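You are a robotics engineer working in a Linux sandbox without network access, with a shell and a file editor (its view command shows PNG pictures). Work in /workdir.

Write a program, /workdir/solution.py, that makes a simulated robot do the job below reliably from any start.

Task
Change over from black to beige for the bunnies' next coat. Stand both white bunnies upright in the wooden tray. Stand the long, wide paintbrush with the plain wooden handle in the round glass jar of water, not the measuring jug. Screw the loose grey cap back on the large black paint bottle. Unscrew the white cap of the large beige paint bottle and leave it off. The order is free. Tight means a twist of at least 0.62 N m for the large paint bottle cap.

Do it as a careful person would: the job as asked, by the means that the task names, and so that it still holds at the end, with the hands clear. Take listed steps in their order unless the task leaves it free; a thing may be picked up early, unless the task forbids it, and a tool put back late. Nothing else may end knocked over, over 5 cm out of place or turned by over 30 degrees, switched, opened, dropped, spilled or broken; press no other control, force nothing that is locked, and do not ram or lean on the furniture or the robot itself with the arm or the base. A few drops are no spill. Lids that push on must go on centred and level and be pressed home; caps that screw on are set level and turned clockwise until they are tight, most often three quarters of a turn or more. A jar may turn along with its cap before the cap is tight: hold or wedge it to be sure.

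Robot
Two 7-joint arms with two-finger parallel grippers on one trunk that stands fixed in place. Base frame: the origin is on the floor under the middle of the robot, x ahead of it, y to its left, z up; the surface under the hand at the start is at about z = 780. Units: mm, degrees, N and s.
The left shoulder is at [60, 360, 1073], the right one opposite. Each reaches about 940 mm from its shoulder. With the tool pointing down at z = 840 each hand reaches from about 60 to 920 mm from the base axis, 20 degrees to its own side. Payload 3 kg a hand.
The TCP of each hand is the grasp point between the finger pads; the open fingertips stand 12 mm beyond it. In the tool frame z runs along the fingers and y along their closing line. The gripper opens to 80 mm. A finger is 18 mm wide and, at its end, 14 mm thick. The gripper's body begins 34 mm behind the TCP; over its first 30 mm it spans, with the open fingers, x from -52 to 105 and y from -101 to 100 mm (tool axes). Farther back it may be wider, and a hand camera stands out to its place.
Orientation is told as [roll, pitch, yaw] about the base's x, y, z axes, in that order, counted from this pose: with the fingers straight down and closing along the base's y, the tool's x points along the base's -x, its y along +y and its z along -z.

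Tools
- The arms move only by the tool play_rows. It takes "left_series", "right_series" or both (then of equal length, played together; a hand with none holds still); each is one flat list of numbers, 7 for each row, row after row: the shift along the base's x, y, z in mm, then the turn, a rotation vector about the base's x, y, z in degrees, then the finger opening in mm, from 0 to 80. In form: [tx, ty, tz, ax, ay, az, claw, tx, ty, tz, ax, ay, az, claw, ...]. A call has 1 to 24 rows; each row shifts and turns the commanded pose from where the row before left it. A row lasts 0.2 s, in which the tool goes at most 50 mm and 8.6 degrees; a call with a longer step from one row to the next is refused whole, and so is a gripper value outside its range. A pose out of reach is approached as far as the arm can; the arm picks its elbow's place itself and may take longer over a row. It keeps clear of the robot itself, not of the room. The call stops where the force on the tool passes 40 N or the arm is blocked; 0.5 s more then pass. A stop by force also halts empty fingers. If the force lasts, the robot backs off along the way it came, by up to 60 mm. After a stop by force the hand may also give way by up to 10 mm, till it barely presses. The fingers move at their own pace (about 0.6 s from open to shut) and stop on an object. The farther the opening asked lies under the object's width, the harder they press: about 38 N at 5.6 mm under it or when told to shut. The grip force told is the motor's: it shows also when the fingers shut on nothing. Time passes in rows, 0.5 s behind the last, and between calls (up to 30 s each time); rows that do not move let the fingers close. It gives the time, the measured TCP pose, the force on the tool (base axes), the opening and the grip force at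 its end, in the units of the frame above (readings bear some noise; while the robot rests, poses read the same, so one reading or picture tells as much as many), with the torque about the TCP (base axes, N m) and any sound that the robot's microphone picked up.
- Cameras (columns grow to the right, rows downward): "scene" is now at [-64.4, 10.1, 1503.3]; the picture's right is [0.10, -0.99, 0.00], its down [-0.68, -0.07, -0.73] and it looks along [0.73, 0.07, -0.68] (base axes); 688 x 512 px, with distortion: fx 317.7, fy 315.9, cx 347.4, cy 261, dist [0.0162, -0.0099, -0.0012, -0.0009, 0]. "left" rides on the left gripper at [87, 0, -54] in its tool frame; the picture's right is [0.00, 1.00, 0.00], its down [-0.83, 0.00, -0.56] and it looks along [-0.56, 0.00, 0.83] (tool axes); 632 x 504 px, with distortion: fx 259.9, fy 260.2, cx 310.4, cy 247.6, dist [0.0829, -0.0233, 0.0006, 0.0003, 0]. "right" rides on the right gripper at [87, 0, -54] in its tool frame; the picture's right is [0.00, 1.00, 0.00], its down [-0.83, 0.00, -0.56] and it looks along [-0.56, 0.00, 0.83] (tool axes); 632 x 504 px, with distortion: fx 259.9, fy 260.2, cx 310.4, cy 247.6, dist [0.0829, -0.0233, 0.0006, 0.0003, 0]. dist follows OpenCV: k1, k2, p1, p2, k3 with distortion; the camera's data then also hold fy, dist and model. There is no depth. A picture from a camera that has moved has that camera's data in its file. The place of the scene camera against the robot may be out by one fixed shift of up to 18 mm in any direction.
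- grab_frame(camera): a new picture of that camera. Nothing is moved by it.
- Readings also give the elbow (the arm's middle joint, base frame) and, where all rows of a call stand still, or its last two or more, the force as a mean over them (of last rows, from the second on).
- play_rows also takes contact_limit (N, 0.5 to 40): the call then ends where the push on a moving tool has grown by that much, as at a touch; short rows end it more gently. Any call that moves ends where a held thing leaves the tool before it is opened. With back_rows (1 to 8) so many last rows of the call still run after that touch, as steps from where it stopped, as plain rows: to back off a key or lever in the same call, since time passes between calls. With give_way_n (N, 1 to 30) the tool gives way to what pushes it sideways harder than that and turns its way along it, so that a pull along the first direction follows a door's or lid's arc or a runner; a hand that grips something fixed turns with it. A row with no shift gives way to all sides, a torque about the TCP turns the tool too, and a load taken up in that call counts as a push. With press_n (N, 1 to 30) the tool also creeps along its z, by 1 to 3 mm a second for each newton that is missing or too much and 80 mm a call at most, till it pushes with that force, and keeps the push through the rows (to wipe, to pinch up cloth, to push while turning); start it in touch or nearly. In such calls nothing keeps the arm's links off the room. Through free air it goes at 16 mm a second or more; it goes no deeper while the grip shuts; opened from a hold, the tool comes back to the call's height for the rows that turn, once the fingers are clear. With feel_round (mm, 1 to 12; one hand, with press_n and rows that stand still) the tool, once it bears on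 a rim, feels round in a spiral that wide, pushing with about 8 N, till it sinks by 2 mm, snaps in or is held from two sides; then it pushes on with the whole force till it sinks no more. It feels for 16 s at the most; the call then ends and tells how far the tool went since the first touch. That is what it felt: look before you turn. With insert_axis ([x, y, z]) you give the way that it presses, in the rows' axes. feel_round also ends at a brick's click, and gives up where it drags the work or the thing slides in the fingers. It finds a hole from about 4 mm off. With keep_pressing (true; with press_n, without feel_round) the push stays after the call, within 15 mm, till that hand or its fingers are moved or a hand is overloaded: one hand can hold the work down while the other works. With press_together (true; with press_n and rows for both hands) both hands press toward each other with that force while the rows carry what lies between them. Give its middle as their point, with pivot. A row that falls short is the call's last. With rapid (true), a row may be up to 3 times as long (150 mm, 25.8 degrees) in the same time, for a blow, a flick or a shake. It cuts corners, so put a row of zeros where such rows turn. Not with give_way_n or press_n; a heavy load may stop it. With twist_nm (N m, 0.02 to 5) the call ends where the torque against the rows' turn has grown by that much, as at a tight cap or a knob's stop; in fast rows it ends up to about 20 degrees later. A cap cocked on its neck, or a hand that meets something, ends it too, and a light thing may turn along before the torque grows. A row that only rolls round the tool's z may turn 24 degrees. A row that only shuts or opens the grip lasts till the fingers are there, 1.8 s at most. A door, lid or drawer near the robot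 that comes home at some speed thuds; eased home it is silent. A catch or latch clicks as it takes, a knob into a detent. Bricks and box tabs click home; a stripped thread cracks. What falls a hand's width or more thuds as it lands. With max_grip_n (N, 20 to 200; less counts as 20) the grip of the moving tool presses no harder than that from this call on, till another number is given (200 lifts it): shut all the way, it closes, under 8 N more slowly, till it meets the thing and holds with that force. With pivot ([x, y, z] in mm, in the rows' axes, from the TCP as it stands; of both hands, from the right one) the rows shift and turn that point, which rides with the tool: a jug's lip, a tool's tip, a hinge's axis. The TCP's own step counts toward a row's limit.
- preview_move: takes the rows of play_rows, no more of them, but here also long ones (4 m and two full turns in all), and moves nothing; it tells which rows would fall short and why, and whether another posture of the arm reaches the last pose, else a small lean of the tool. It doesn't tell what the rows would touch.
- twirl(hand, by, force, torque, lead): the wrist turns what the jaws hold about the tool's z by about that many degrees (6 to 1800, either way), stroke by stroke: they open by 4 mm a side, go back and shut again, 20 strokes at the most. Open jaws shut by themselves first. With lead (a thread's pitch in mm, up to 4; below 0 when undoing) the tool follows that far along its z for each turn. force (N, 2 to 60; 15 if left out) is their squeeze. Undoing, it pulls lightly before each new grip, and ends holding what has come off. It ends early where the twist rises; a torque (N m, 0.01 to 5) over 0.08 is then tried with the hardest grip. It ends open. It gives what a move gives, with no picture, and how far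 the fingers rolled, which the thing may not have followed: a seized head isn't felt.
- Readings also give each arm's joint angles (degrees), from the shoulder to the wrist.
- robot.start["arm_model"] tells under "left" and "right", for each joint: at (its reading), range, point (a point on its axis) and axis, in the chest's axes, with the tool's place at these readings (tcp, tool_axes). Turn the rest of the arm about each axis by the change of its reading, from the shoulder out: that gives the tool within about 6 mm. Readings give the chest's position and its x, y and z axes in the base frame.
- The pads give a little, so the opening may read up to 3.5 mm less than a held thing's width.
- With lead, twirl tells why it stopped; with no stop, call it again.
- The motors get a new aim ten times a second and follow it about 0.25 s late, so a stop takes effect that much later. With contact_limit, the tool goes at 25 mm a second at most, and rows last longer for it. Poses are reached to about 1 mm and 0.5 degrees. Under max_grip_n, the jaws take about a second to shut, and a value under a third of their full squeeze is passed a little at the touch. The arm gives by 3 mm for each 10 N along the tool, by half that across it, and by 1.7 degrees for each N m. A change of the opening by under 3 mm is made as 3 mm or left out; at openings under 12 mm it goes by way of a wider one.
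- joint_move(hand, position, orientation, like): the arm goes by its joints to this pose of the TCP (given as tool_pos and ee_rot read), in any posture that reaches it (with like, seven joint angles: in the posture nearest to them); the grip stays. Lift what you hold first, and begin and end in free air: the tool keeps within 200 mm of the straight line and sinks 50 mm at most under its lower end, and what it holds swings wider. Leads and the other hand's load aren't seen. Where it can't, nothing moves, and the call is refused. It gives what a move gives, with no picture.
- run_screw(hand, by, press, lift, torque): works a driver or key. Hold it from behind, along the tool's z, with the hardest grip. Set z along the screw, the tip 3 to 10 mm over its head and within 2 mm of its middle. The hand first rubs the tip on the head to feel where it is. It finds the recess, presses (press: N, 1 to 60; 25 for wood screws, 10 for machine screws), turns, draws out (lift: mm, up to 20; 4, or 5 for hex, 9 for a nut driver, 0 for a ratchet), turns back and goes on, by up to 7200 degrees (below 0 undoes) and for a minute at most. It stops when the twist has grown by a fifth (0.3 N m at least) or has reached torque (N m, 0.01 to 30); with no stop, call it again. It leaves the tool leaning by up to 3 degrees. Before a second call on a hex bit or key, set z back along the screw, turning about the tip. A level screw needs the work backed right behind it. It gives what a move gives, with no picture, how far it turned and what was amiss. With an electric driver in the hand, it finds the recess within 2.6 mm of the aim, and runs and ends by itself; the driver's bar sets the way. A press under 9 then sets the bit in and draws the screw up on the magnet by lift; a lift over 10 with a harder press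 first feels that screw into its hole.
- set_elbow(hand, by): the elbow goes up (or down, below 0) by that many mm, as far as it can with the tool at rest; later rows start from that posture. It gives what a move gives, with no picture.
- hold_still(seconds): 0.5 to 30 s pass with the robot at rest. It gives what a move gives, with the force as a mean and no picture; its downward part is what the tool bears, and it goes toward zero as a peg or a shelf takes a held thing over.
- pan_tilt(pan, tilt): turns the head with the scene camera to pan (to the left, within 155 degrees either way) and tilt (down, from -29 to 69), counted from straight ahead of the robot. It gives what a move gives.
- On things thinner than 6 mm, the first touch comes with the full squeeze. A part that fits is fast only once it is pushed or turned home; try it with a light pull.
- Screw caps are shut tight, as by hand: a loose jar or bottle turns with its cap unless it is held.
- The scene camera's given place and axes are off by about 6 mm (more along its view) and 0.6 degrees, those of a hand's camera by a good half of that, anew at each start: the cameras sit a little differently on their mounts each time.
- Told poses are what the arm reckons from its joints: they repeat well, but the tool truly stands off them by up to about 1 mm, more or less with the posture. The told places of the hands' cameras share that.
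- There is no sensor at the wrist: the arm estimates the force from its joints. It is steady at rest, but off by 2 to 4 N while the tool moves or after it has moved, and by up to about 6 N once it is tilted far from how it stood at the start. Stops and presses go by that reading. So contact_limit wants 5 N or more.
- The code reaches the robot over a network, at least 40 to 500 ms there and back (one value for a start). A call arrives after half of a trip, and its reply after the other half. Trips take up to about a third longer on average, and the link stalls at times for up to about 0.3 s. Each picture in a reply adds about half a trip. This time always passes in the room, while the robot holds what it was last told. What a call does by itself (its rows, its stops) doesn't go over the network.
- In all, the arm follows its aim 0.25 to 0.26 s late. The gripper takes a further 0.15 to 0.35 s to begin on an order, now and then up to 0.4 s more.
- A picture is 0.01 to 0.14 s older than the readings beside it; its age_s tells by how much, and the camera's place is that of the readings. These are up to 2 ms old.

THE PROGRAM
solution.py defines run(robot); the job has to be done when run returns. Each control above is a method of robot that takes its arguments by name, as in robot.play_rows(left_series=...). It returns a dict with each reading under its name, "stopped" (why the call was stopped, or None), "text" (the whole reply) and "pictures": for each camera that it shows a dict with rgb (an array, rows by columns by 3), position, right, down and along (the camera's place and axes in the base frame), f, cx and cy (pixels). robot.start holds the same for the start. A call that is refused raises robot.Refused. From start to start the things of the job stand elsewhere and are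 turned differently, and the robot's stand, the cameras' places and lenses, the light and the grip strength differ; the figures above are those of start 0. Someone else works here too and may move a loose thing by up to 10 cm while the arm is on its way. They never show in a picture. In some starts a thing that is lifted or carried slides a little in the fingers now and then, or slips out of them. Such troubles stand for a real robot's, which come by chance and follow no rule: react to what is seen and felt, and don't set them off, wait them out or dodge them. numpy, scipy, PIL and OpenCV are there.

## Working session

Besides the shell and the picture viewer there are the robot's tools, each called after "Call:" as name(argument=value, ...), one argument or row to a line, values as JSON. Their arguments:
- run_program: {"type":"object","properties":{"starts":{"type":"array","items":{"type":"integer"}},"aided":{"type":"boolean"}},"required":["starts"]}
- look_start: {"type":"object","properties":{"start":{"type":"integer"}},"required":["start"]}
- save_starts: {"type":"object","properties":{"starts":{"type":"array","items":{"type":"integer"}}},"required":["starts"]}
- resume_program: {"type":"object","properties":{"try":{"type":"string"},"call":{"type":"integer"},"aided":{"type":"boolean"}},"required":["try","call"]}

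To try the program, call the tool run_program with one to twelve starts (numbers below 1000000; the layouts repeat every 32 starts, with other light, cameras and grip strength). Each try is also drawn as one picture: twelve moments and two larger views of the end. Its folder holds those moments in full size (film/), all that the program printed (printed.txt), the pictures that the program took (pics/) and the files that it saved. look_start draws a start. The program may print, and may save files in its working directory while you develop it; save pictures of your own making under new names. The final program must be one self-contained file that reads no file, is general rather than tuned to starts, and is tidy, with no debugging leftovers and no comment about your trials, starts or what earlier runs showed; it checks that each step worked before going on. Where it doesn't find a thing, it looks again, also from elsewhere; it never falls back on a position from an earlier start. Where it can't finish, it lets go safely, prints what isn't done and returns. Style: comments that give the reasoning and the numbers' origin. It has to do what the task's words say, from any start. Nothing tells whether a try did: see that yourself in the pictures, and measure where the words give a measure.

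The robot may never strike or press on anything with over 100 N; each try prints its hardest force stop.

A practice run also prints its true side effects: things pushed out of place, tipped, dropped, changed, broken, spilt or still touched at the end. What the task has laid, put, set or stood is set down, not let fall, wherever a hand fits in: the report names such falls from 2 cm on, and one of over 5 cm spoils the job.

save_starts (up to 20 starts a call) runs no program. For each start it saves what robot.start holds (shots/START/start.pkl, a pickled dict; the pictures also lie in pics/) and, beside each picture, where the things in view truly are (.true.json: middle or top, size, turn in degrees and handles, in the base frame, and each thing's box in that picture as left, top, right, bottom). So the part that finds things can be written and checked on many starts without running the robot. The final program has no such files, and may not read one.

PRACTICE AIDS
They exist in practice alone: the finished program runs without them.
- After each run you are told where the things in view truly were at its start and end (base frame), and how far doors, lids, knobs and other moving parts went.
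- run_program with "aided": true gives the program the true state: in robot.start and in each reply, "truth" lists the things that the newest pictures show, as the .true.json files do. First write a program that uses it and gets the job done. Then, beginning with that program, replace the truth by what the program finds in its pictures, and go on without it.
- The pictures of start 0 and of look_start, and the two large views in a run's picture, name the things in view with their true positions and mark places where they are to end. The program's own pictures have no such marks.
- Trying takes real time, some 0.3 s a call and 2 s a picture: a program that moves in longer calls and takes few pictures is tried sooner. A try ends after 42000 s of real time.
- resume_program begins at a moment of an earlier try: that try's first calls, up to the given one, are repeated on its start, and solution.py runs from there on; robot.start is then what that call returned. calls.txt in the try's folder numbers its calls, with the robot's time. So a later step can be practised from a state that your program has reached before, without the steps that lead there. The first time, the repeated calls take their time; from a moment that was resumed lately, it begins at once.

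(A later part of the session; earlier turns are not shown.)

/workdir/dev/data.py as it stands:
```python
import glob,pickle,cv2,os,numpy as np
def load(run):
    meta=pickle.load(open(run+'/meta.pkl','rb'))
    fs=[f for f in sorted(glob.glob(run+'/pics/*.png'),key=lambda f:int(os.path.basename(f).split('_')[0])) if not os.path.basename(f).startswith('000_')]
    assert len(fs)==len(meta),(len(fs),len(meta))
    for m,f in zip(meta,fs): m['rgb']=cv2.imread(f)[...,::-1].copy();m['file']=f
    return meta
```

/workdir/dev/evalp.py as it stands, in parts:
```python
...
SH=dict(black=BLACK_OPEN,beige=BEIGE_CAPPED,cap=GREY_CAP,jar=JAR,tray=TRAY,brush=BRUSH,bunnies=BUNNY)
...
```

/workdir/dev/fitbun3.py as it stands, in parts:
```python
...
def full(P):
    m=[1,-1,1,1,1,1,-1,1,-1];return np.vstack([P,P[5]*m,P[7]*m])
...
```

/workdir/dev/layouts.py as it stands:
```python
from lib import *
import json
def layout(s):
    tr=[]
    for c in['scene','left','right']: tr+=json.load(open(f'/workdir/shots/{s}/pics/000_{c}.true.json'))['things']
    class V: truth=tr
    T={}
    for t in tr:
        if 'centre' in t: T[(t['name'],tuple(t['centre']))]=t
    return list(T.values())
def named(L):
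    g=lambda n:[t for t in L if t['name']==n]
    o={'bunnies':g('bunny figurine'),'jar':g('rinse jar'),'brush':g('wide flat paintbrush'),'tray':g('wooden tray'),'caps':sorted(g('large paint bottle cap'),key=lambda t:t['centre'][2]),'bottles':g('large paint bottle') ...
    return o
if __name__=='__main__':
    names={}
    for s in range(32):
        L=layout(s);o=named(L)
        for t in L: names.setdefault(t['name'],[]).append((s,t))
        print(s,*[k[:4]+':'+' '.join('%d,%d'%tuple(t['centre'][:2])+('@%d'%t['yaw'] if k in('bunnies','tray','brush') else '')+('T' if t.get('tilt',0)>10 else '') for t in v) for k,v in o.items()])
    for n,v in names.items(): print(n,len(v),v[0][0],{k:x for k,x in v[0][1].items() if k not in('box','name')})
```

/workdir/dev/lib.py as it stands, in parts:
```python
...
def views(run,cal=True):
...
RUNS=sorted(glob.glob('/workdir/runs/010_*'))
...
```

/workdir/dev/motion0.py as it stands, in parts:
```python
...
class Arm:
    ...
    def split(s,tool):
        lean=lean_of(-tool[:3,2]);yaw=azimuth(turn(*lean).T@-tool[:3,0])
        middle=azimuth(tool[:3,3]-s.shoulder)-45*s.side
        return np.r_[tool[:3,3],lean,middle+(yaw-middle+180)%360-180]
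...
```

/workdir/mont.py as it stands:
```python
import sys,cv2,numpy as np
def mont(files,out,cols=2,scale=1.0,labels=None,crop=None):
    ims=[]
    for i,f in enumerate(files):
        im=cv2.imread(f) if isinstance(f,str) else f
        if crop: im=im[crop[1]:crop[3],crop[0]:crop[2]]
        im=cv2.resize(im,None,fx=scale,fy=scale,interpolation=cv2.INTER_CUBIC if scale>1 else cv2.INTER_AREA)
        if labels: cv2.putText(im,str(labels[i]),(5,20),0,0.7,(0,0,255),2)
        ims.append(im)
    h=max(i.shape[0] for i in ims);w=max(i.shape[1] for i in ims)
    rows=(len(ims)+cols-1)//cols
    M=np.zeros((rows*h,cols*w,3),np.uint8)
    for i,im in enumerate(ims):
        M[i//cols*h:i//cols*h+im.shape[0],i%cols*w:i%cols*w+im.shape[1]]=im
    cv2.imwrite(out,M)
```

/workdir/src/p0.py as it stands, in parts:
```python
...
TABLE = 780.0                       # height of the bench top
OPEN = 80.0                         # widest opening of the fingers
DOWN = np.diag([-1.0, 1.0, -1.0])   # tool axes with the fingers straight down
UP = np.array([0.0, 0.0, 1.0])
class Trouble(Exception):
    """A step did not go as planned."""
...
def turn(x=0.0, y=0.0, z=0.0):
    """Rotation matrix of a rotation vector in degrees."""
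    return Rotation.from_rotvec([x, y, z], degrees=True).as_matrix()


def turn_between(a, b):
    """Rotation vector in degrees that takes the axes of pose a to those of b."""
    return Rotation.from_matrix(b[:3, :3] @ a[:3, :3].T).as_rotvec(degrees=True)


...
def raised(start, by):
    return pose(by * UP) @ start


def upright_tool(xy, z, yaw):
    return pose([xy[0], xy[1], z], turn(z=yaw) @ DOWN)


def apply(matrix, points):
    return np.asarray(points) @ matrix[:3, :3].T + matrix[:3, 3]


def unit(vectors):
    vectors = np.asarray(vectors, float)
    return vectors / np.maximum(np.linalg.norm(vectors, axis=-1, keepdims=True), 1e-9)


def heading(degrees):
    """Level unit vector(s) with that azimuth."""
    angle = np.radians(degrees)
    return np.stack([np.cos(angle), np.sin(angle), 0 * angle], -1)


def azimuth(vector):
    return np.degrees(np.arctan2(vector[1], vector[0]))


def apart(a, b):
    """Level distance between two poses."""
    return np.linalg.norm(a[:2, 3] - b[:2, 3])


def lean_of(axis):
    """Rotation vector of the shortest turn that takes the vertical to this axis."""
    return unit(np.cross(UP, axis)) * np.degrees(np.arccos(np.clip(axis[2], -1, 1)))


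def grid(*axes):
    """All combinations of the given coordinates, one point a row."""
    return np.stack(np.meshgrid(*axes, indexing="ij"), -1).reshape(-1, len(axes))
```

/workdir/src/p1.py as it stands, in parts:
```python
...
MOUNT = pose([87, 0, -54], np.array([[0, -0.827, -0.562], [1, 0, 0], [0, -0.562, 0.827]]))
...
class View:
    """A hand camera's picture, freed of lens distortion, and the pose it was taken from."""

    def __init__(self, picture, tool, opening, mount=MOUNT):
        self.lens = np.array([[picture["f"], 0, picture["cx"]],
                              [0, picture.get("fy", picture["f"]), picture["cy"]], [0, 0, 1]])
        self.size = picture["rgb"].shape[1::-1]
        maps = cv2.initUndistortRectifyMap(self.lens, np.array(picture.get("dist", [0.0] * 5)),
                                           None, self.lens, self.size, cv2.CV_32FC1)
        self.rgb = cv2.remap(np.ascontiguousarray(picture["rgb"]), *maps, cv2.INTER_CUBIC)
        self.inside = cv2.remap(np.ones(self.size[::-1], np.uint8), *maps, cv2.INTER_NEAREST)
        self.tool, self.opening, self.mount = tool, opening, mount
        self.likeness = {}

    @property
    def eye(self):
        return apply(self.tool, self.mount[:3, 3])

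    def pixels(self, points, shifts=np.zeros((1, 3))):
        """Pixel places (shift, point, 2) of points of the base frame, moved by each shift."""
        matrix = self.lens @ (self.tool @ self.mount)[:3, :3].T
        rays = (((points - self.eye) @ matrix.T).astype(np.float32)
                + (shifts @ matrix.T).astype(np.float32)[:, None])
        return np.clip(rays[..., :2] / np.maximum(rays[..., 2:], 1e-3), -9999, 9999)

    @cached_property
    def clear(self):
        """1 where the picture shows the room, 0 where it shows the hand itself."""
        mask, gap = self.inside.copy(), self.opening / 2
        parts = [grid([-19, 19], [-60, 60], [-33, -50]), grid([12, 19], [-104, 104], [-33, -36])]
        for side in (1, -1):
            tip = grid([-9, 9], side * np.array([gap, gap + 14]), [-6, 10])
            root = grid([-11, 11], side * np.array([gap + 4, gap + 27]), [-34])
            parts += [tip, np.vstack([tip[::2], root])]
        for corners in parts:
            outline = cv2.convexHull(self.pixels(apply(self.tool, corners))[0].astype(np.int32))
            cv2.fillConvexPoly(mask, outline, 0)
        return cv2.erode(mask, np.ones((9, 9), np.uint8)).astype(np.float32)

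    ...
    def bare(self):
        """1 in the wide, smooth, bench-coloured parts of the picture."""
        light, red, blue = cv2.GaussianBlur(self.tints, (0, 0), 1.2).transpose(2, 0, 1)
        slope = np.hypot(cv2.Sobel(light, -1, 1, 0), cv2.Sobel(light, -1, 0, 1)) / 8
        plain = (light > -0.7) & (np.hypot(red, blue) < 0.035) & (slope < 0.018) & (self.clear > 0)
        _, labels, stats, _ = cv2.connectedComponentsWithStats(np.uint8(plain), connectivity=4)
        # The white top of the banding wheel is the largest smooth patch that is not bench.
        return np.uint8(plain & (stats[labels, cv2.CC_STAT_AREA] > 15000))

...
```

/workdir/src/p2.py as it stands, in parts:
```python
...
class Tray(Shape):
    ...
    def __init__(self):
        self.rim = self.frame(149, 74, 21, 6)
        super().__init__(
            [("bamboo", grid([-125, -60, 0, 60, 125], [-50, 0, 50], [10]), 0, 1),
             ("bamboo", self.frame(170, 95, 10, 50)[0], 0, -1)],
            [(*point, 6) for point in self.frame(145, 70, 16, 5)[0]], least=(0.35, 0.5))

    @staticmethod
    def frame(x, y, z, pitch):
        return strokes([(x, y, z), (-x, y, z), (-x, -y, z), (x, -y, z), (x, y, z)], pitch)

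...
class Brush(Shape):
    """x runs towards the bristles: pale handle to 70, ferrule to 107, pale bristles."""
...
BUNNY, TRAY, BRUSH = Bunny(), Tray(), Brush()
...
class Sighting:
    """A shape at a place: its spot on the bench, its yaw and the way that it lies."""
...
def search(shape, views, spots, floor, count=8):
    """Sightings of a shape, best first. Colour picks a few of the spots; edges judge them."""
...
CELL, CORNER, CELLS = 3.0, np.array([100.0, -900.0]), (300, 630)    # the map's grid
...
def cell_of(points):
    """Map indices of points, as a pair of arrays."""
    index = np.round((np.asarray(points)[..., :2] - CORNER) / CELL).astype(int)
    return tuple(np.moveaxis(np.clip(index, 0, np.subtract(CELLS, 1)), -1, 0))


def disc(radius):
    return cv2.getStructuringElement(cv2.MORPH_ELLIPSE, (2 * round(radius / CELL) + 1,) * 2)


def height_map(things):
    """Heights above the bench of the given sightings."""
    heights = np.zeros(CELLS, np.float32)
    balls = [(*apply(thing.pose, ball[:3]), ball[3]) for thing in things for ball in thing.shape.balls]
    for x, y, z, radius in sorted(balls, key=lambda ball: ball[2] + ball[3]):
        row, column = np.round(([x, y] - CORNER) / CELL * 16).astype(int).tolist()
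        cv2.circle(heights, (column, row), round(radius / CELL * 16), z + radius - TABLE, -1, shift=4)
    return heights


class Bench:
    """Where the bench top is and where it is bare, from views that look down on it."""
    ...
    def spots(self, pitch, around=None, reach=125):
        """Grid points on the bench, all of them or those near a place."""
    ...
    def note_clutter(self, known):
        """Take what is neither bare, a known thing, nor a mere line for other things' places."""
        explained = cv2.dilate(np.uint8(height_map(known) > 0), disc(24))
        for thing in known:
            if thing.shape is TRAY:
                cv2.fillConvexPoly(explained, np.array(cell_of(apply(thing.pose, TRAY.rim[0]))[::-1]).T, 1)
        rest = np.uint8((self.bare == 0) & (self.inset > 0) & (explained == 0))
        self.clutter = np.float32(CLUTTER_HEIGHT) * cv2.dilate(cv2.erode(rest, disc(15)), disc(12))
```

```bash
cd /workdir && python - <<'EOF'
import re
s=open('src/p1.py').read()
s=s.replace('''    def __init__(self, picture, tool, opening, mount=MOUNT):''','''    def __init__(self, picture, tool, opening, mount=MOUNT, load=()):''')
s=s.replace('''        self.tool, self.opening, self.mount = tool, opening, mount
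''','''        self.tool, self.opening, self.mount, self.load = tool, opening, mount, load
''')
s=s.replace('''"""1 where the picture shows the room, 0 where it shows the hand itself."""''','''"""1 where the picture shows the room, 0 where it shows the hand or its load."""''')
s=s.replace('''            parts += [tip, np.vstack([tip[::2], root])]
        for corners in parts:''','''            parts += [tip, np.vstack([tip[::2], root])]
        for corners in [*parts, *self.load]:''')
s=s.replace('''        _, labels, stats, _ = cv2.connectedComponentsWithStats(np.uint8(plain), connectivity=4)
        # The white top of the banding wheel is the largest smooth patch that is not bench.
        return np.uint8(plain & (stats[labels, cv2.CC_STAT_AREA] > 15000))''','''        # Thin leaks are cut: the banding wheel's white top has only a faint rim round it.
        plain = cv2.morphologyEx(np.uint8(plain), cv2.MORPH_OPEN, np.ones((7, 7), np.uint8))
        _, labels, stats, _ = cv2.connectedComponentsWithStats(plain, connectivity=4)
        return plain & (stats[labels, cv2.CC_STAT_AREA] > 15000)''')
open('src/p1.py','w').write(s)

s=open('src/p2.py').read()
s=s.replace('''    @property
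    def score(self):''','''    @property
    def balls(self):
        return np.c_[apply(self.pose, self.shape.balls[:, :3]), self.shape.balls[:, 3]]

    @property
    def score(self):''')
s=s.replace('''def height_map(things):
    """Heights above the bench of the given sightings."""
    heights = np.zeros(CELLS, np.float32)
    balls = [(*apply(thing.pose, ball[:3]), ball[3]) for thing in things for ball in thing.shape.balls]
''','''def height_map(things):
    """Heights above the bench of things that are given as balls."""
    heights = np.zeros(CELLS, np.float32)
    balls = [ball for thing in things for ball in thing.balls]
''')
s=s.replace('''        for thing in known:
            if thing.shape is TRAY:
                cv2.fillConvexPoly(explained, np.array(cell_of(apply(thing.pose, TRAY.rim[0]))[::-1]).T, 1)
''','')
s=s.replace('''            [(*point, 6) for point in self.frame(145, 70, 16, 5)[0]], least=(0.35, 0.5))''','''            [(*point, 6) for point in self.frame(145, 70, 16, 5)[0]]
            + [(x, 0, self.FLOOR - 70, 70) for x in range(-80, 81, 20)], least=(0.35, 0.5))''')
s+='''

class Room:
    """Tells how far a hand stays from what stands on the bench."""
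    GAPS = (3, 6, 9, 12, 18, 24)

    def __init__(self, heights):
        grown = [cv2.dilate(heights, disc(gap)) for gap in self.GAPS]
        # Fingertips have to go almost down to the bench or to the tray's floor.
        self.tops = [TABLE + high + np.where(high > Tray.FLOOR + 1, gap, 1)
                     for gap, high in zip(self.GAPS, grown)]

    def gaps(self, tools, points):
        """The widest of GAPS, or nought, that points of the tool frame keep at each tool pose."""
        places = points @ tools[:, :3, :3].transpose(0, 2, 1) + tools[:, None, :3, 3]
        cells = cell_of(places)
        return np.max([gap * (places[..., 2] >= top[cells]).all(1)
                       for gap, top in zip(self.GAPS, self.tops)], 0)
'''
open('src/p2.py','w').write(s)
EOF
cat > src/p3.py <<'EOF'


# ----------------------------------------------------------------------- arms

def block(*spans):
    """Points that fill a box, at most 14 mm apart."""
    return grid(*(np.linspace(a, b, int(np.ceil(abs(b - a) / 14)) + 1) for a, b in spans))


def hand_points(opening):
    """Points that fill a hand, in its tool frame. Sizes are from pictures of the other hand."""
    parts = [block((-18, 18), (-104, 104), (-34, -62)),         # palm
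             block((-25, 25), (-104, 104), (-76, -145))[::3],
             block((-44, 44), (-44, 44), (-107, -250))[::4],    # wrist
             block((-52, -30), (-15, 15), (-44, -80)),          # box on the back
             block((30, 97), (-12, 12), (-46, -80)),            # camera and its bracket
             block((108, 108), (-12, 12), (-63, -80))]
    for z, thickness in ((12, 14), (0, 15), (-12, 19), (-24, 24)):
        finger = block((-9, 9), (opening / 2, opening / 2 + thickness), (z, z))
        parts += [finger, finger * [1, -1, 1]]
    return np.vstack(parts)


class Chain:
    """An arm's kinematics, for many postures at once."""

    def __init__(self, model, chest):
        self.at, (self.low, self.high) = np.array(model["at"]), np.transpose(model["range"])
        self.points, self.axes = np.add(model["point"], chest), unit(model["axis"])
        self.tcp, self.tool_axes = np.add(model["tcp"], chest), np.transpose(model["tool_axes"])

    def forward(self, angles):
        """The TCP, the tool's axes, and each joint's place and axis."""
        turned, shift, points, axes = np.eye(3)[None], np.zeros((len(angles), 3)), [], []
        for point, axis, change in zip(self.points, self.axes, (angles - self.at).T):
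            points.append(turned @ point + shift)
            turned = turned @ Rotation.from_rotvec(np.outer(change, axis), degrees=True).as_matrix()
            axes.append(turned @ axis)
            shift = points[-1] - turned @ point
        return turned @ self.tcp + shift, turned @ self.tool_axes, np.stack(points, 1), np.stack(axes, 1)

    def margins(self, tools, angles):
        """Solve for the tool poses from these postures; degrees left to the nearest joint limit."""
        middle, half = (self.high + self.low) / 2, (self.high - self.low) / 2
        for left in range(30, 0, -1):
            tcp, tool_axes, points, axes = self.forward(angles)
            twist = Rotation.from_matrix(tools[:, :3, :3] @ tool_axes.transpose(0, 2, 1))
            error = np.c_[(tools[:, :3, 3] - tcp) / 300, twist.as_rotvec()]     # 300 mm to a radian
            effects = np.concatenate([np.cross(axes, tcp[:, None] - points) / 300, axes], 2)
            jacobian = effects.transpose(0, 2, 1)
            # The spare joint is used to ease away from the limits, but not in the last steps.
            ease = -0.3 * ((angles - middle) / half)[..., None] ** 5 * (left > 6)
            step = (effects @ np.linalg.solve(jacobian @ effects + 1e-3 * np.eye(6),
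                                              error[..., None] - jacobian @ ease) + ease)[..., 0]
            step /= np.maximum(1, np.abs(step).max(1, keepdims=True) / 0.4)
            angles = np.clip(angles + np.degrees(step), self.low, self.high)
        return (half - np.abs(angles - middle)).min(1) * (np.linalg.norm(error, axis=1) < 0.01)


class Load:
    """A thing in the fingers: its pose in the tool frame, and the tool pose it was taken at."""

    def __init__(self, thing, tool, width):
        self.shape, self.origin, self.width = thing.shape, tool, width
        self.pose = np.linalg.inv(tool) @ thing.pose

    @property
    def hulls(self):
        """A cloud of points round each of its balls, in the tool frame."""
        ways = unit(grid(*[[-1, 0, 1]] * 3))
        return [apply(self.pose, ball[:3] + ball[3] * ways) for ball in self.shape.balls]


class Arm:
    """One arm. Every move is reckoned from the measured pose, so errors do not add up."""

    def __init__(self, robot, name):
        self.robot, self.name, self.readings = robot, name, robot.start
        self.side = 1 if name == "left" else -1
        self.chain = Chain(robot.start["arm_model"][name], robot.start["chest position"])
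        self.shoulder = self.chain.points[0]
        self.parking = upright_tool([400, 500 * self.side], 1060, 0)
        self.mount, self.claw, self.load = MOUNT, OPEN, None
        self.failed = []        # tool poses that it did not get to

    def read(self, key):
        return np.array(self.readings[f"{self.name}_{key}"], float)

    @property
    def pose(self):
        axes = Rotation.from_euler("xyz", self.read("ee_rot"), degrees=True).as_matrix()
        return pose(self.read("tool_pos"), axes @ DOWN)

    @property
    def points(self):
        """The hand and its load, in the tool frame."""
        return np.vstack([hand_points(self.claw), *(self.load.hulls if self.load else [])])

    @property
    def balls(self):
        """The hand and the forearm as an obstacle to the other arm."""
        joints = self.chain.forward(self.read("joint angles")[None])[2][0]
        hand, forearm = apply(self.pose, self.points), np.linspace(joints[5], joints[3], 8)
        return np.vstack([np.c_[hand, np.full(len(hand), 8)], np.c_[forearm, np.full(8, 75)]])

    def coordinates(self, tool):
        """Place, lean and yaw of a pose; the yaw is unwrapped to what the last joint allows."""
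        lean = lean_of(-tool[:3, 2])
        yaw = azimuth(turn(*lean).T @ -tool[:3, 0])
        middle = azimuth(tool[:3, 3] - self.shoulder) - 45 * self.side      # of its travel
        return np.r_[tool[:3, 3], lean, middle + (yaw - middle + 180) % 360 - 180]

    def margins(self, tools):
        """Degrees of joint travel left at each tool pose, with the elbow up; nought if out of reach."""
        seeds = []
        for tool in tools:
            way = azimuth(tool[:3, 3] - self.shoulder)
            seeds.append([-self.side * way, 20, 0, 110, 0, 80,
                          self.side * (self.coordinates(tool)[6] - way)])
        return self.chain.margins(tools, np.array(seeds))

    def path(self, start, goal, step):
        """Poses from start to goal, at most step mm and 7 degrees apart (a row allows 8.6)."""
        a, b = self.coordinates(start), self.coordinates(goal)
        count = max(1, np.linalg.norm((b - a)[:3]) / step, np.linalg.norm((b - a)[3:]) / 7)
        return np.array([pose(at[:3], turn(*at[3:6]) @ turn(z=at[6]) @ DOWN)
                         for at in np.linspace(a, b, int(np.ceil(count)) + 1)])

    def play(self, rows, **limits):
        """Play rows of shift and turn; returns why they were stopped, or None."""
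        for first in range(0, len(rows), 24):
            series = [float(value) for row in rows[first:first + 24] for value in (*row, self.claw)]
            self.readings = self.robot.play_rows(**{f"{self.name}_series": series}, **limits)
            if self.readings["stopped"]:
                break
        if self.load and self.read("opening") < 0.5 * self.load.width:
            self.load = None
            raise Trouble(f"the load slipped out of the {self.name} hand")
        return self.readings["stopped"]

    def feel(self, goal, step, **limits):
        """Move towards a pose; returns why the move was stopped, or None."""
        path = self.path(self.pose, goal, step)
        rows = [[*(b - a)[:3, 3], *turn_between(a, b)] for a, b in zip(path, path[1:])]
        return self.play(rows + [[0] * 6] * 2, **limits)       # two still rows to settle

    def move(self, goal, step=40, **limits):
        """Move to a pose through what ought to be free air."""
        stopped = self.feel(goal, step, **limits)
        off = np.linalg.norm((self.pose - goal)[:3, 3]), np.linalg.norm(turn_between(self.pose, goal))
        if stopped or off[0] > 6 or off[1] > 4:
            self.failed.append(goal)
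            raise Trouble(f"the {self.name} hand did not get to its goal: {stopped or 'it fell short'}")

    def grip(self, opening):
        """Open or shut the fingers; returns the opening that they get to."""
        self.claw, self.load = opening, None
        self.play([[0] * 6] * 4)
        return float(self.read("opening"))

    def backed(self, by):
        return self.pose @ pose([0, 0, -by])

    def snap(self):
        picture = self.robot.grab_frame(camera=self.name)["pictures"][self.name]
        return View(picture, self.pose, float(self.read("opening")), self.mount,
                    self.load.hulls if self.load else ())
EOF
cat > dev/clut.py <<'EOF'
from lib import *
from evalp import SH,flat
ims=[]
for run in RUNS:
    V=views(run);B=Bench(V[:6]);K=[]
    for n,sh in SH.items(): K+=search(sh,V[:6],B.spots(sh.pitch),flat,4)[:2 if n=='bunnies' else 1]
    B.note_clutter(K);H=height_map(K)
    im=np.dstack([(B.inset>0)*60+B.bare*80,np.clip((H>0)*80+H,0,255),(B.clutter>0)*220]).astype(np.uint8)[::-1,::-1]
    ims.append(im)
mont(ims,'/workdir/v/a.png',2,1.0)
EOF
cd dev && python clut.py
```

```text
(no output)
```

View /workdir/v/a.png

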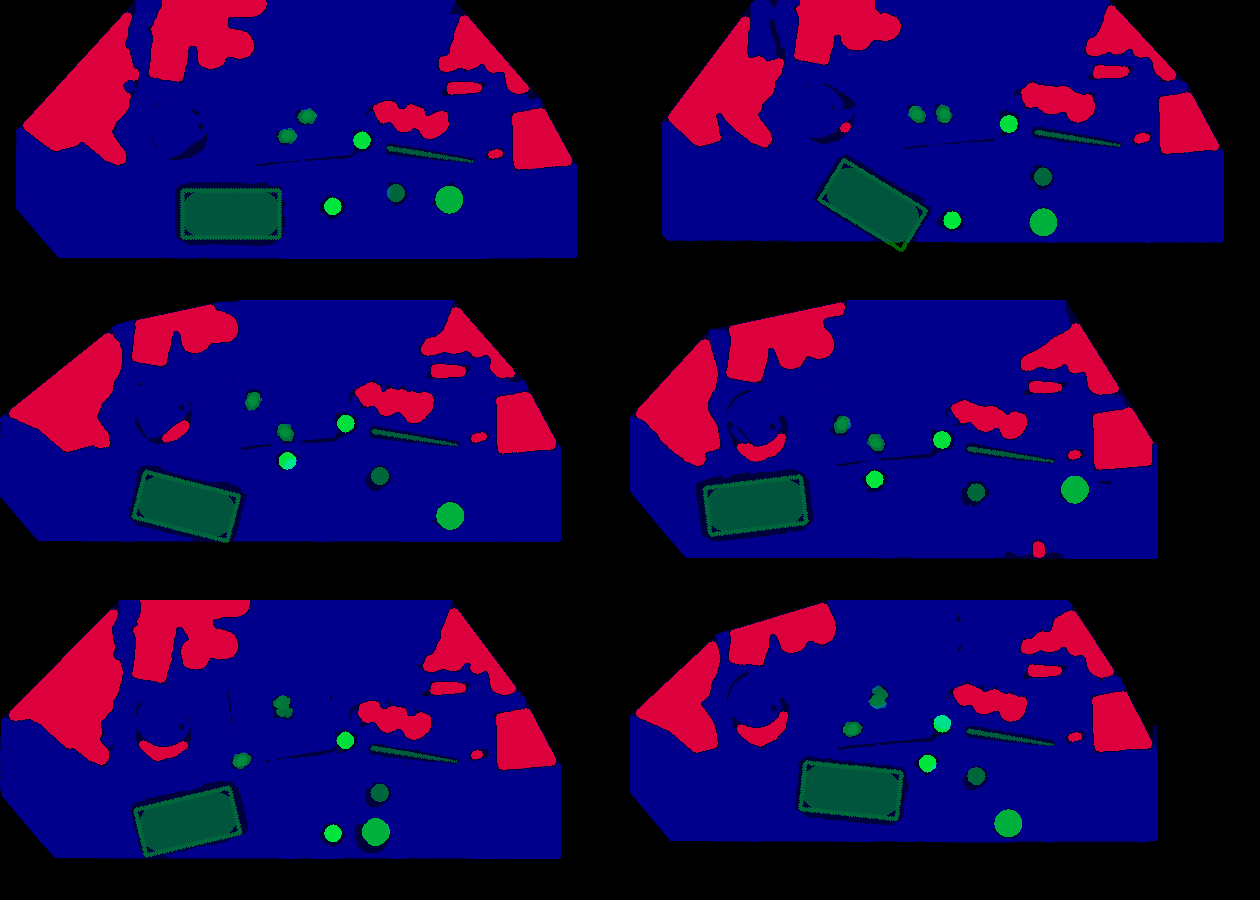

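```bash
cd /workdir/dev && cat > t.py <<'EOF'
from lib import *
ims=[]
for run in RUNS[:2]:
    V=views(run)
    for v in V[:6:2]:
        im=v.rgb[...,::-1].copy();im[v.bare==0]=im[v.bare==0]*[.6,.6,1];ims.append(im)
mont(ims,'/workdir/v/a.png',3,.7)
EOF
python t.py
```

```text
(no output)
```

View /workdir/v/a.png

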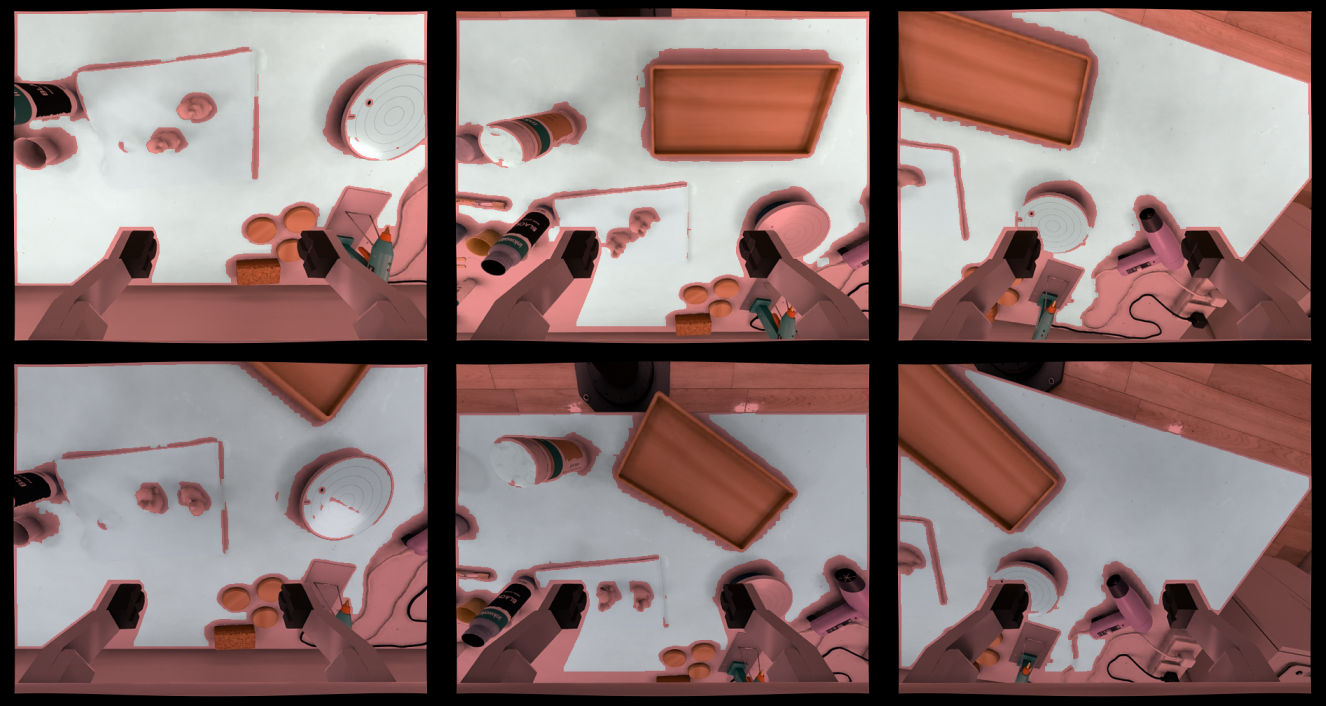

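```bash
cd /workdir && python - <<'EOF'
s=open('src/p1.py').read()
s=s.replace('''        # Thin leaks are cut: the banding wheel's white top has only a faint rim round it.
        plain = cv2.morphologyEx(np.uint8(plain), cv2.MORPH_OPEN, np.ones((7, 7), np.uint8))
        _, labels, stats, _ = cv2.connectedComponentsWithStats(plain, connectivity=4)
        return plain & (stats[labels, cv2.CC_STAT_AREA] > 15000)''','''        _, labels, stats, _ = cv2.connectedComponentsWithStats(np.uint8(plain), connectivity=4)
        return np.uint8(plain & (stats[labels, cv2.CC_STAT_AREA] > 15000))''')
open('src/p1.py','w').write(s)
EOF
cat > src/p4.py <<'EOF'


# --------------------------------------------------------------------- grasps

class Grasp:
    """A tool pose in a thing's own frame.

    The fingers come in at the given opening and should then shut to about the width.
    The cost is in the points that merits() gives.
    """

    def __init__(self, place, axes, opening, width, cost):
        self.pose, self.opening, self.width, self.cost = pose(place, axes), opening, width, cost


def bunny_grasps():
    """Across the head, high enough for the palm to clear the ears; else from nose to tail."""
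    grasps = []
    for flip in (0, 180):
        facing = turn(z=flip) @ DOWN
        for twist, pitch, roll in product((-24, -12, 0, 12, 24), range(-75, 46, 15), (-15, 0, 15)):
            grasps.append(Grasp([-12, 0, 29], turn(z=twist) @ turn(y=pitch) @ turn(x=roll) @ facing,
                                56, 26, abs(twist) / 6 + abs(pitch) / 6 + abs(roll) / 3))
        for roll in range(-80, 81, 10):
            grasps.append(Grasp([1, 0, 22 + 7 * np.cos(np.radians(min(2 * abs(roll), 90)))],
                                turn(x=roll) @ turn(z=90) @ facing, OPEN, 53, 14 + abs(roll) / 10))
    return grasps


def cap_grasps():
    """Round the wall, with the fingertips 4 mm above the lower rim."""
    return [Grasp([0, 0, 16 + abs(lean) / 15], turn(z=yaw) @ turn(y=lean) @ DOWN, 72, 51, abs(lean) / 2)
            for yaw, lean in product(range(0, 360, 12), (-30, -15, 0, 15, 30))]


def brush_grasps():
    """On the handle, far enough from the tip to stay out of the jar, the camera to its end."""
    return [Grasp([Brush.TIP - reach, 0, 13.5 + abs(lean) / 10], turn(y=lean) @ DOWN, 36, 8,
                  abs(reach - 165) / 10 + abs(lean) / 3)
            for reach, lean in product(range(150, 241, 15), (-30, -15, 0, 15))]


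def merits(arm, tools, points, room):
    """Points for each tool pose, for room round the hand and for joint travel left.

    A pose that touches something or is nearly out of reach gets minus infinity.
    """
    gaps, merit = room.gaps(tools, points), np.full(len(tools), -np.inf)
    free = np.flatnonzero(gaps)
    if len(free):
        margins = arm.margins(tools[free])
        merit[free] = np.where(margins > 8, 12 * np.log(gaps[free]) + np.minimum(margins, 30) / 2, -np.inf)
    for failed in arm.failed:
        alike = np.linalg.norm((tools - failed)[:, :3] * [100, 100, 100, 1], axis=(1, 2)) < 40
        merit[alike] -= 15
    return merit


def best_place(arm, places, held, opening, room):
    """The best of places (poses and costs) for a thing held so: its merit and the tool pose."""
    tools = np.array([place for place, _ in places]) @ np.linalg.inv(held)
    merit = merits(arm, tools, hand_points(opening), room) - [cost for _, cost in places]
    return merit.max(), tools[merit.argmax()]


def best_grasp(arms, thing, grasps, places, room):
    """The arm and grasp that do best at both ends of a transfer, or None."""
    ranked = []
    for arm, opening in product(arms, {grasp.opening for grasp in grasps}):
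        alike = [grasp for grasp in grasps if grasp.opening == opening]
        tools = thing.pose @ np.array([grasp.pose for grasp in alike])
        ranked += [(merit - grasp.cost, arm, grasp) for merit, grasp
                   in zip(merits(arm, tools, hand_points(opening), room), alike) if merit > -np.inf]
    best, choice = -np.inf, None
    for merit, arm, grasp in sorted(ranked, key=lambda entry: -entry[0])[:24]:
        if merit + FULL_MERIT <= best + 2:
            break
        total = merit + best_place(arm, places, np.linalg.inv(grasp.pose), grasp.opening, room)[0]
        if total > best:
            best, choice = total, (arm, grasp)
    return choice


FULL_MERIT = 12 * np.log(Room.GAPS[-1]) + 15
STROKE = 72         # degrees of one turn of the wrist: 24 slow rows
CAP_GRIP = 924      # TCP height for turning a cap, which spans 907 to 931 when it is on


def holding_pose(bottle, way):
    """A hand round a bottle's waist, coming from that azimuth with its camera underneath.

    At this height and 20 degrees of dip the camera clears the bench and the palm
    clears the other hand's fingers by about 10 mm each. The TCP stays 5 mm short
    of the axis to keep the palm off the bottle.
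    """
    return pose(bottle.spot + 5 * heading(way) + 93 * UP, turn(z=way) @ turn(y=70) @ DOWN)


def best_hold(arms, bottle, room):
    """The arm that holds a bottle, the arm that turns its cap, and the holder's azimuth."""
    best, choice = -np.inf, None
    for holder, turner in (arms, arms[::-1]):
        ways = holder.side * np.arange(15, 181, 7.5)
        tools = np.array([holding_pose(bottle, way) for way in ways])
        backed = tools @ pose([0, 0, -45])
        stages = [merits(holder, stage, hand_points(OPEN), room)
                  for stage in (tools, backed, raised(backed, 200))]
        for end in (-STROKE / 2, STROKE / 2):
            tools = np.array([upright_tool(bottle.spot, CAP_GRIP, way + end) for way in ways])
            stages.append(merits(turner, tools, hand_points(OPEN), room))
        merit = np.min(stages, 0) + 0.1 * np.mean(stages, 0)
        if merit.max() > best:
            best, choice = merit.max(), (holder, turner, ways[merit.argmax()])
    return choice


def tray_places(tray, others):
    """Upright poses on the tray's floor, best off its middle so that two bunnies fit."""
    places = []
    for along, across in product((-90, -60, -30, 30, 60, 90), (-16, 0, 16)):
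        spot = apply(tray.pose, [along, across, Tray.FLOOR])
        if all(np.linalg.norm((spot - other.spot)[:2]) > 75 for other in others):
            cost = abs(abs(along) - 60) / 10 + abs(across) / 4
            places += [(pose(spot, turn(z=yaw)), cost) for yaw in range(0, 360, 30)]
    return places


def jar_places(jar):
    """Poses of the brush in the jar: tip at the foot of the wall, handle on the far lip.

    The lip is 34 mm from the axis and 90 mm above the bottom, so it comes to rest
    34 degrees from the vertical; 30 keeps it just off the lip until it is let go.
    """
    return [(pose(jar.spot, turn(z=way)) @ pose([27, 0, 7], turn(y=60)) @ pose([-Brush.TIP, 0, -Brush.AXIS]), 0)
            for way in range(0, 360, 10)]
EOF
cat > dev/plan.py <<'EOF'
from lib import *
from layouts import layout,named
class FakeRobot:
    def __init__(s,st): s.start=st
def world(s):
    L=layout(s);o=named(L);st=pickle.load(open(f'/workdir/shots/{s}/start.pkl','rb'))
    arms=[Arm(FakeRobot(st),h) for h in('left','right')]
    at=lambda t:[*t['centre'][:2],780]
    br=o['brush'][0];k=np.array(at(br))-[535,-306,780]
    W={'brush':Sighting(BRUSH,at(br),br['yaw']),'jar':Sighting(JAR,at(o['jar'][0])),'cap':Sighting(GREY_CAP,k+[420,-200,780]),'black':Sighting(BLACK_OPEN,k+[577,-98,780])}
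    W['beige']=Sighting(BEIGE_CAPPED,at(max(o['bottles'],key=lambda t:np.linalg.norm(at(t)-W['black'].spot))))
    for i,b in enumerate(o['bunnies']): W['b%d'%i]=Sighting(BUNNY,at(b),b['yaw']+5,1 if b['tilt']>10 else 0)
    if o['tray']: W['tray']=Sighting(TRAY,at(o['tray'][0]),o['tray'][0]['yaw'])
    elif s in TR: W['tray']=Sighting(TRAY,[*TR[s][:2],780],TR[s][2])
    class C: balls=[(*(k+[x,y,780+42-r]),r) for x,y,r in[(625,-320,36),(645,-245,36),(663,-168,36),(600,445,75)]]
    return arms,W,C
TR={}
for r in RUNS:
    t=[t for p in pickle.load(open(r+'/meta.pkl','rb')) for t in p['truth'] if t['name']=='wooden tray' and 'centre' in t][0];TR[int(r.split('start')[1])]=[*t['centre'][:2],t['yaw']]
if __name__=='__main__':
  for s in range(32):
    arms,W,C=world(s);t0=time.time();out=[]
    room=lambda *ex:Room(height_map([v for n,v in W.items() if n not in ex]+[C]))
    def desc(arm,tool,op,R): return '%s g%d m%d'%(arm.name[0],R.gaps(tool[None],hand_points(op))[0],arm.margins(tool[None])[0])
    tray=W.get('tray') or Sighting(TRAY,W['black'].spot+[-200,450,0],90)
    for n in('b0','b1'):
        R=room(n);P=tray_places(tray,[v for m,v in W.items() if m in('b0','b1') and m!=n]);c=best_grasp(arms,W[n],bunny_grasps(),P,R)
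        if c is None: out.append(n+' NONE');continue
        arm,g=c;m,tool=best_place(arm,P,np.linalg.inv(g.pose),g.opening,R)
        out.append('%s c%.0f %s>%s'%(n,g.cost,desc(arm,W[n].pose@g.pose,g.opening,R),desc(arm,tool,g.opening,R)[2:]))
        p=tool@np.linalg.inv(g.pose);W[n]=Sighting(BUNNY,p[:3,3],azimuth(p[:3,0]))
    for n in('black','beige'):
        R=room(n,*(['cap'] if n=='beige' else []));c=best_hold(arms,W[n],R)
        if c is None: out.append(n+' NONE');continue
        h,t,way=c;tool=holding_pose(W[n],way)
        out.append('%s %d %s/%s t%d'%(n,way,desc(h,tool,80,R),desc(h,tool@pose([0,0,-45]),80,R)[2:],t.margins(np.array([upright_tool(W[n].spot,924,way+e) for e in(-36,36)])).min()))
    R=room('brush','cap');P=jar_places(W['jar']);c=best_grasp(arms,W['brush'],brush_grasps(),P,R)
    if c is None: out.append('brush NONE')
    else:
        arm,g=c;m,tool=best_place(arm,P,np.linalg.inv(g.pose),g.opening,R);out.append('br c%.0f %s>%s'%(g.cost,desc(arm,W['brush'].pose@g.pose,g.opening,R),desc(arm,tool,g.opening,R)[2:]))
    print(s,'T' if 'tray' in W else '-',' | '.join(out),'%.0fs'%(time.time()-t0))
EOF
cd dev && python plan.py
```

```text
0 T b0 c2 r g18 m50>g24 m37 | b1 c0 r g24 m48>g18 m59 | black 37 l g24 m35/g24 m30 t53 | beige 22 l g24 m63/g24 m62 t32 | br c18 r g3 m36>g24 m19 1s
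1 T b0 c0 r g24 m32>g24 m41 | b1 c0 r g24 m51>g24 m58 | black 60 l g24 m37/g24 m38 t59 | beige 15 l g24 m56/g24 m63 t31 | br c6 r g24 m41>g24 m26 1s
2 T b0 c0 l g24 m42>g24 m29 | b1 c0 l g24 m51>g24 m13 | black 30 l g24 m41/g24 m35 t70 | beige 15 l g24 m61/g24 m57 t46 | br c4 r g18 m33>g24 m42 2s
3 - b0 c2 r g24 m53>g24 m50 | b1 c2 r g24 m51>g24 m34 | black 37 l g24 m35/g24 m30 t53 | beige 22 l g24 m58/g24 m55 t47 | br c4 r g18 m30>g24 m41 1s
4 T b0 c2 l g24 m62>g24 m34 | b1 c2 l g24 m53>g24 m24 | black 75 l g24 m36/g24 m38 t56 | beige 180 l g24 m53/g24 m50 t21 | br c8 r g18 m60>g24 m66 1s
5 T b0 c0 r g24 m36>g24 m37 | b1 NONE | black 37 l g24 m40/g24 m36 t59 | beige 45 l g24 m35/g24 m36 t22 | br c6 r g24 m30>g24 m31 1s
6 T b0 c6 l g24 m56>g24 m27 | b1 c2 l g24 m41>g18 m30 | black 60 l g24 m35/g24 m34 t65 | beige 22 l g24 m54/g24 m50 t53 | br c18 r g3 m52>g24 m36 1s
7 T b0 c2 l g24 m47>g24 m26 | b1 c2 l g24 m51>g18 m25 | black 45 l g24 m41/g24 m37 t63 | beige 82 l g24 m42/g24 m41 t67 | br c6 r g24 m42>g24 m31 2s
8 - b0 c16 l g24 m46>g24 m26 | b1 c4 r g24 m44>g24 m28 | black 52 l g24 m36/g24 m35 t64 | beige -15 r g12 m43/g12 m51 t39 | br c4 r g18 m40>g24 m38 1s
9 T b0 c2 l g24 m57>g24 m22 | b1 c0 r g24 m29>g18 m48 | black 60 l g24 m35/g24 m34 t65 | beige -22 r g24 m63/g24 m61 t50 | br c6 r g24 m50>g24 m39 1s
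10 T b0 c0 r g24 m54>g24 m55 | b1 c2 l g24 m51>g18 m20 | black 60 l g24 m37/g24 m38 t59 | beige 15 l g24 m57/g24 m53 t51 | br c6 r g24 m41>g24 m31 1s
11 - b0 c0 l g24 m33>g24 m30 | b1 c6 l g24 m53>g24 m46 | black 67 l g24 m33/g24 m32 t51 | beige 60 l g24 m62/g24 m63 t49 | br c6 r g24 m62>g24 m65 1s
12 - b0 c2 r g24 m60>g24 m57 | b1 c0 r g24 m52>g24 m37 | black 45 l g24 m35/g24 m34 t49 | beige -52 r g24 m34/g24 m35 t31 | br c4 r g12 m31>g24 m30 1s
13 T b0 c2 l g24 m51>g24 m22 | b1 c2 r g24 m29>g18 m36 | black 52 l g24 m40/g24 m39 t69 | beige 15 l g24 m49/g24 m43 t54 | br c6 r g24 m40>g24 m26 1s
14 T b0 c0 r g18 m35>g24 m42 | b1 c4 l g24 m34>g24 m23 | black 60 l g24 m30/g24 m30 t68 | beige 15 l g24 m57/g24 m65 t44 | br c6 r g24 m50>g24 m36 1s
15 - b0 c4 r g24 m47>g24 m39 | b1 c0 l g24 m59>g24 m24 | black 60 l g24 m30/g24 m30 t68 | beige 165 l g24 m35/g24 m36 t38 | br c6 r g24 m50>g24 m57 1s
16 - b0 c0 l g18 m43>g24 m25 | b1 c9 l g24 m56>g24 m28 | black 45 l g24 m41/g24 m37 t63 | beige 15 l g24 m62/g24 m61 t43 | br c6 r g24 m42>g24 m29 1s
17 - b0 c6 r g24 m36>g24 m49 | b1 c0 l g24 m50>g24 m24 | black 67 l g24 m32/g24 m34 t70 | beige 45 l g24 m53/g24 m53 t36 | br c6 r g24 m51>g24 m34 1s
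18 - b0 c0 r g24 m55>g24 m57 | b1 c2 r g24 m38>g24 m44 | black 45 l g24 m36/g24 m34 t49 | beige 52 l g24 m35/g24 m36 t29 | br c6 r g24 m32>g24 m33 1s
19 T b0 c2 r g24 m33>g24 m43 | b1 c2 r g24 m34>g24 m61 | black 60 l g24 m30/g24 m30 t68 | beige -15 r g24 m54/g24 m61 t43 | br c6 r g24 m50>g24 m33 1s
20 - b0 c0 l g24 m45>g24 m25 | b1 c0 l g24 m56>g24 m24 | black 60 l g24 m30/g24 m30 t68 | beige -15 r g24 m55/g24 m63 t43 | br c6 r g24 m50>g24 m55 1s
21 T b0 c2 l g24 m46>g24 m29 | b1 c9 l g24 m39>g18 m32 | black 45 l g24 m38/g24 m34 t68 | beige 90 l g24 m44/g24 m40 t57 | br c6 r g24 m40>g24 m40 1s
22 T b0 c2 l g18 m61>g24 m25 | b1 c2 l g24 m48>g18 m29 | black 52 l g24 m35/g24 m30 t55 | beige 22 l g24 m58/g24 m54 t58 | br c18 r g3 m51>g24 m40 1s
23 - b0 c2 r g24 m55>g24 m48 | b1 c2 r g24 m40>g24 m34 | black 37 l g24 m35/g24 m30 t53 | beige -60 r g24 m33/g24 m34 t44 | br c6 r g24 m30>g24 m26 1s
24 T b0 c0 l g24 m59>g24 m31 | b1 c2 l g24 m47>g18 m29 | black 75 l g24 m31/g24 m34 t60 | beige 22 l g24 m48/g24 m45 t33 | br c6 r g24 m61>g24 m38 1s
25 - b0 c2 l g18 m53>g24 m26 | b1 c0 l g24 m36>g24 m23 | black 67 l g24 m32/g24 m34 t70 | beige 22 l g24 m47/g24 m43 t40 | br c18 r g3 m57>g24 m36 1s
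26 - b0 c2 l g24 m60>g24 m21 | b1 c2 r g24 m41>g24 m32 | black 30 l g24 m38/g24 m31 t65 | beige -15 r g24 m34/g24 m40 t31 | br c4 r g18 m31>g24 m30 2s
27 T b0 c2 l g24 m50>g24 m34 | b1 c0 l g24 m49>g24 m20 | black 75 l g24 m31/g24 m34 t60 | beige 37 l g24 m48/g24 m45 t53 | br c6 r g24 m61>g24 m64 1s
28 - b0 c0 r g24 m40>g24 m40 | b1 c2 l g24 m37>g24 m18 | black 37 l g24 m40/g24 m36 t59 | beige 15 l g24 m52/g24 m60 t42 | br c6 r g24 m30>g24 m28 2s
29 - b0 c2 r g24 m34>g24 m48 | b1 c2 r g24 m45>g24 m24 | black 37 l g24 m35/g24 m30 t53 | beige -22 r g24 m41/g24 m46 t40 | br c6 r g24 m30>g24 m25 2s
30 T b0 c4 l g12 m54>g24 m31 | b1 c5 l g24 m37>g18 m32 | black 60 l g24 m39/g24 m37 t60 | beige 30 l g24 m46/g24 m40 t62 | br c6 r g24 m50>g24 m60 2s
31 T b0 c0 l g24 m48>g24 m23 | b1 c2 l g24 m30>g24 m15 | black 60 l g24 m39/g24 m37 t60 | beige 37 l g24 m63/g24 m61 t47 | br c0 r g3 m54>g24 m68 1s
```

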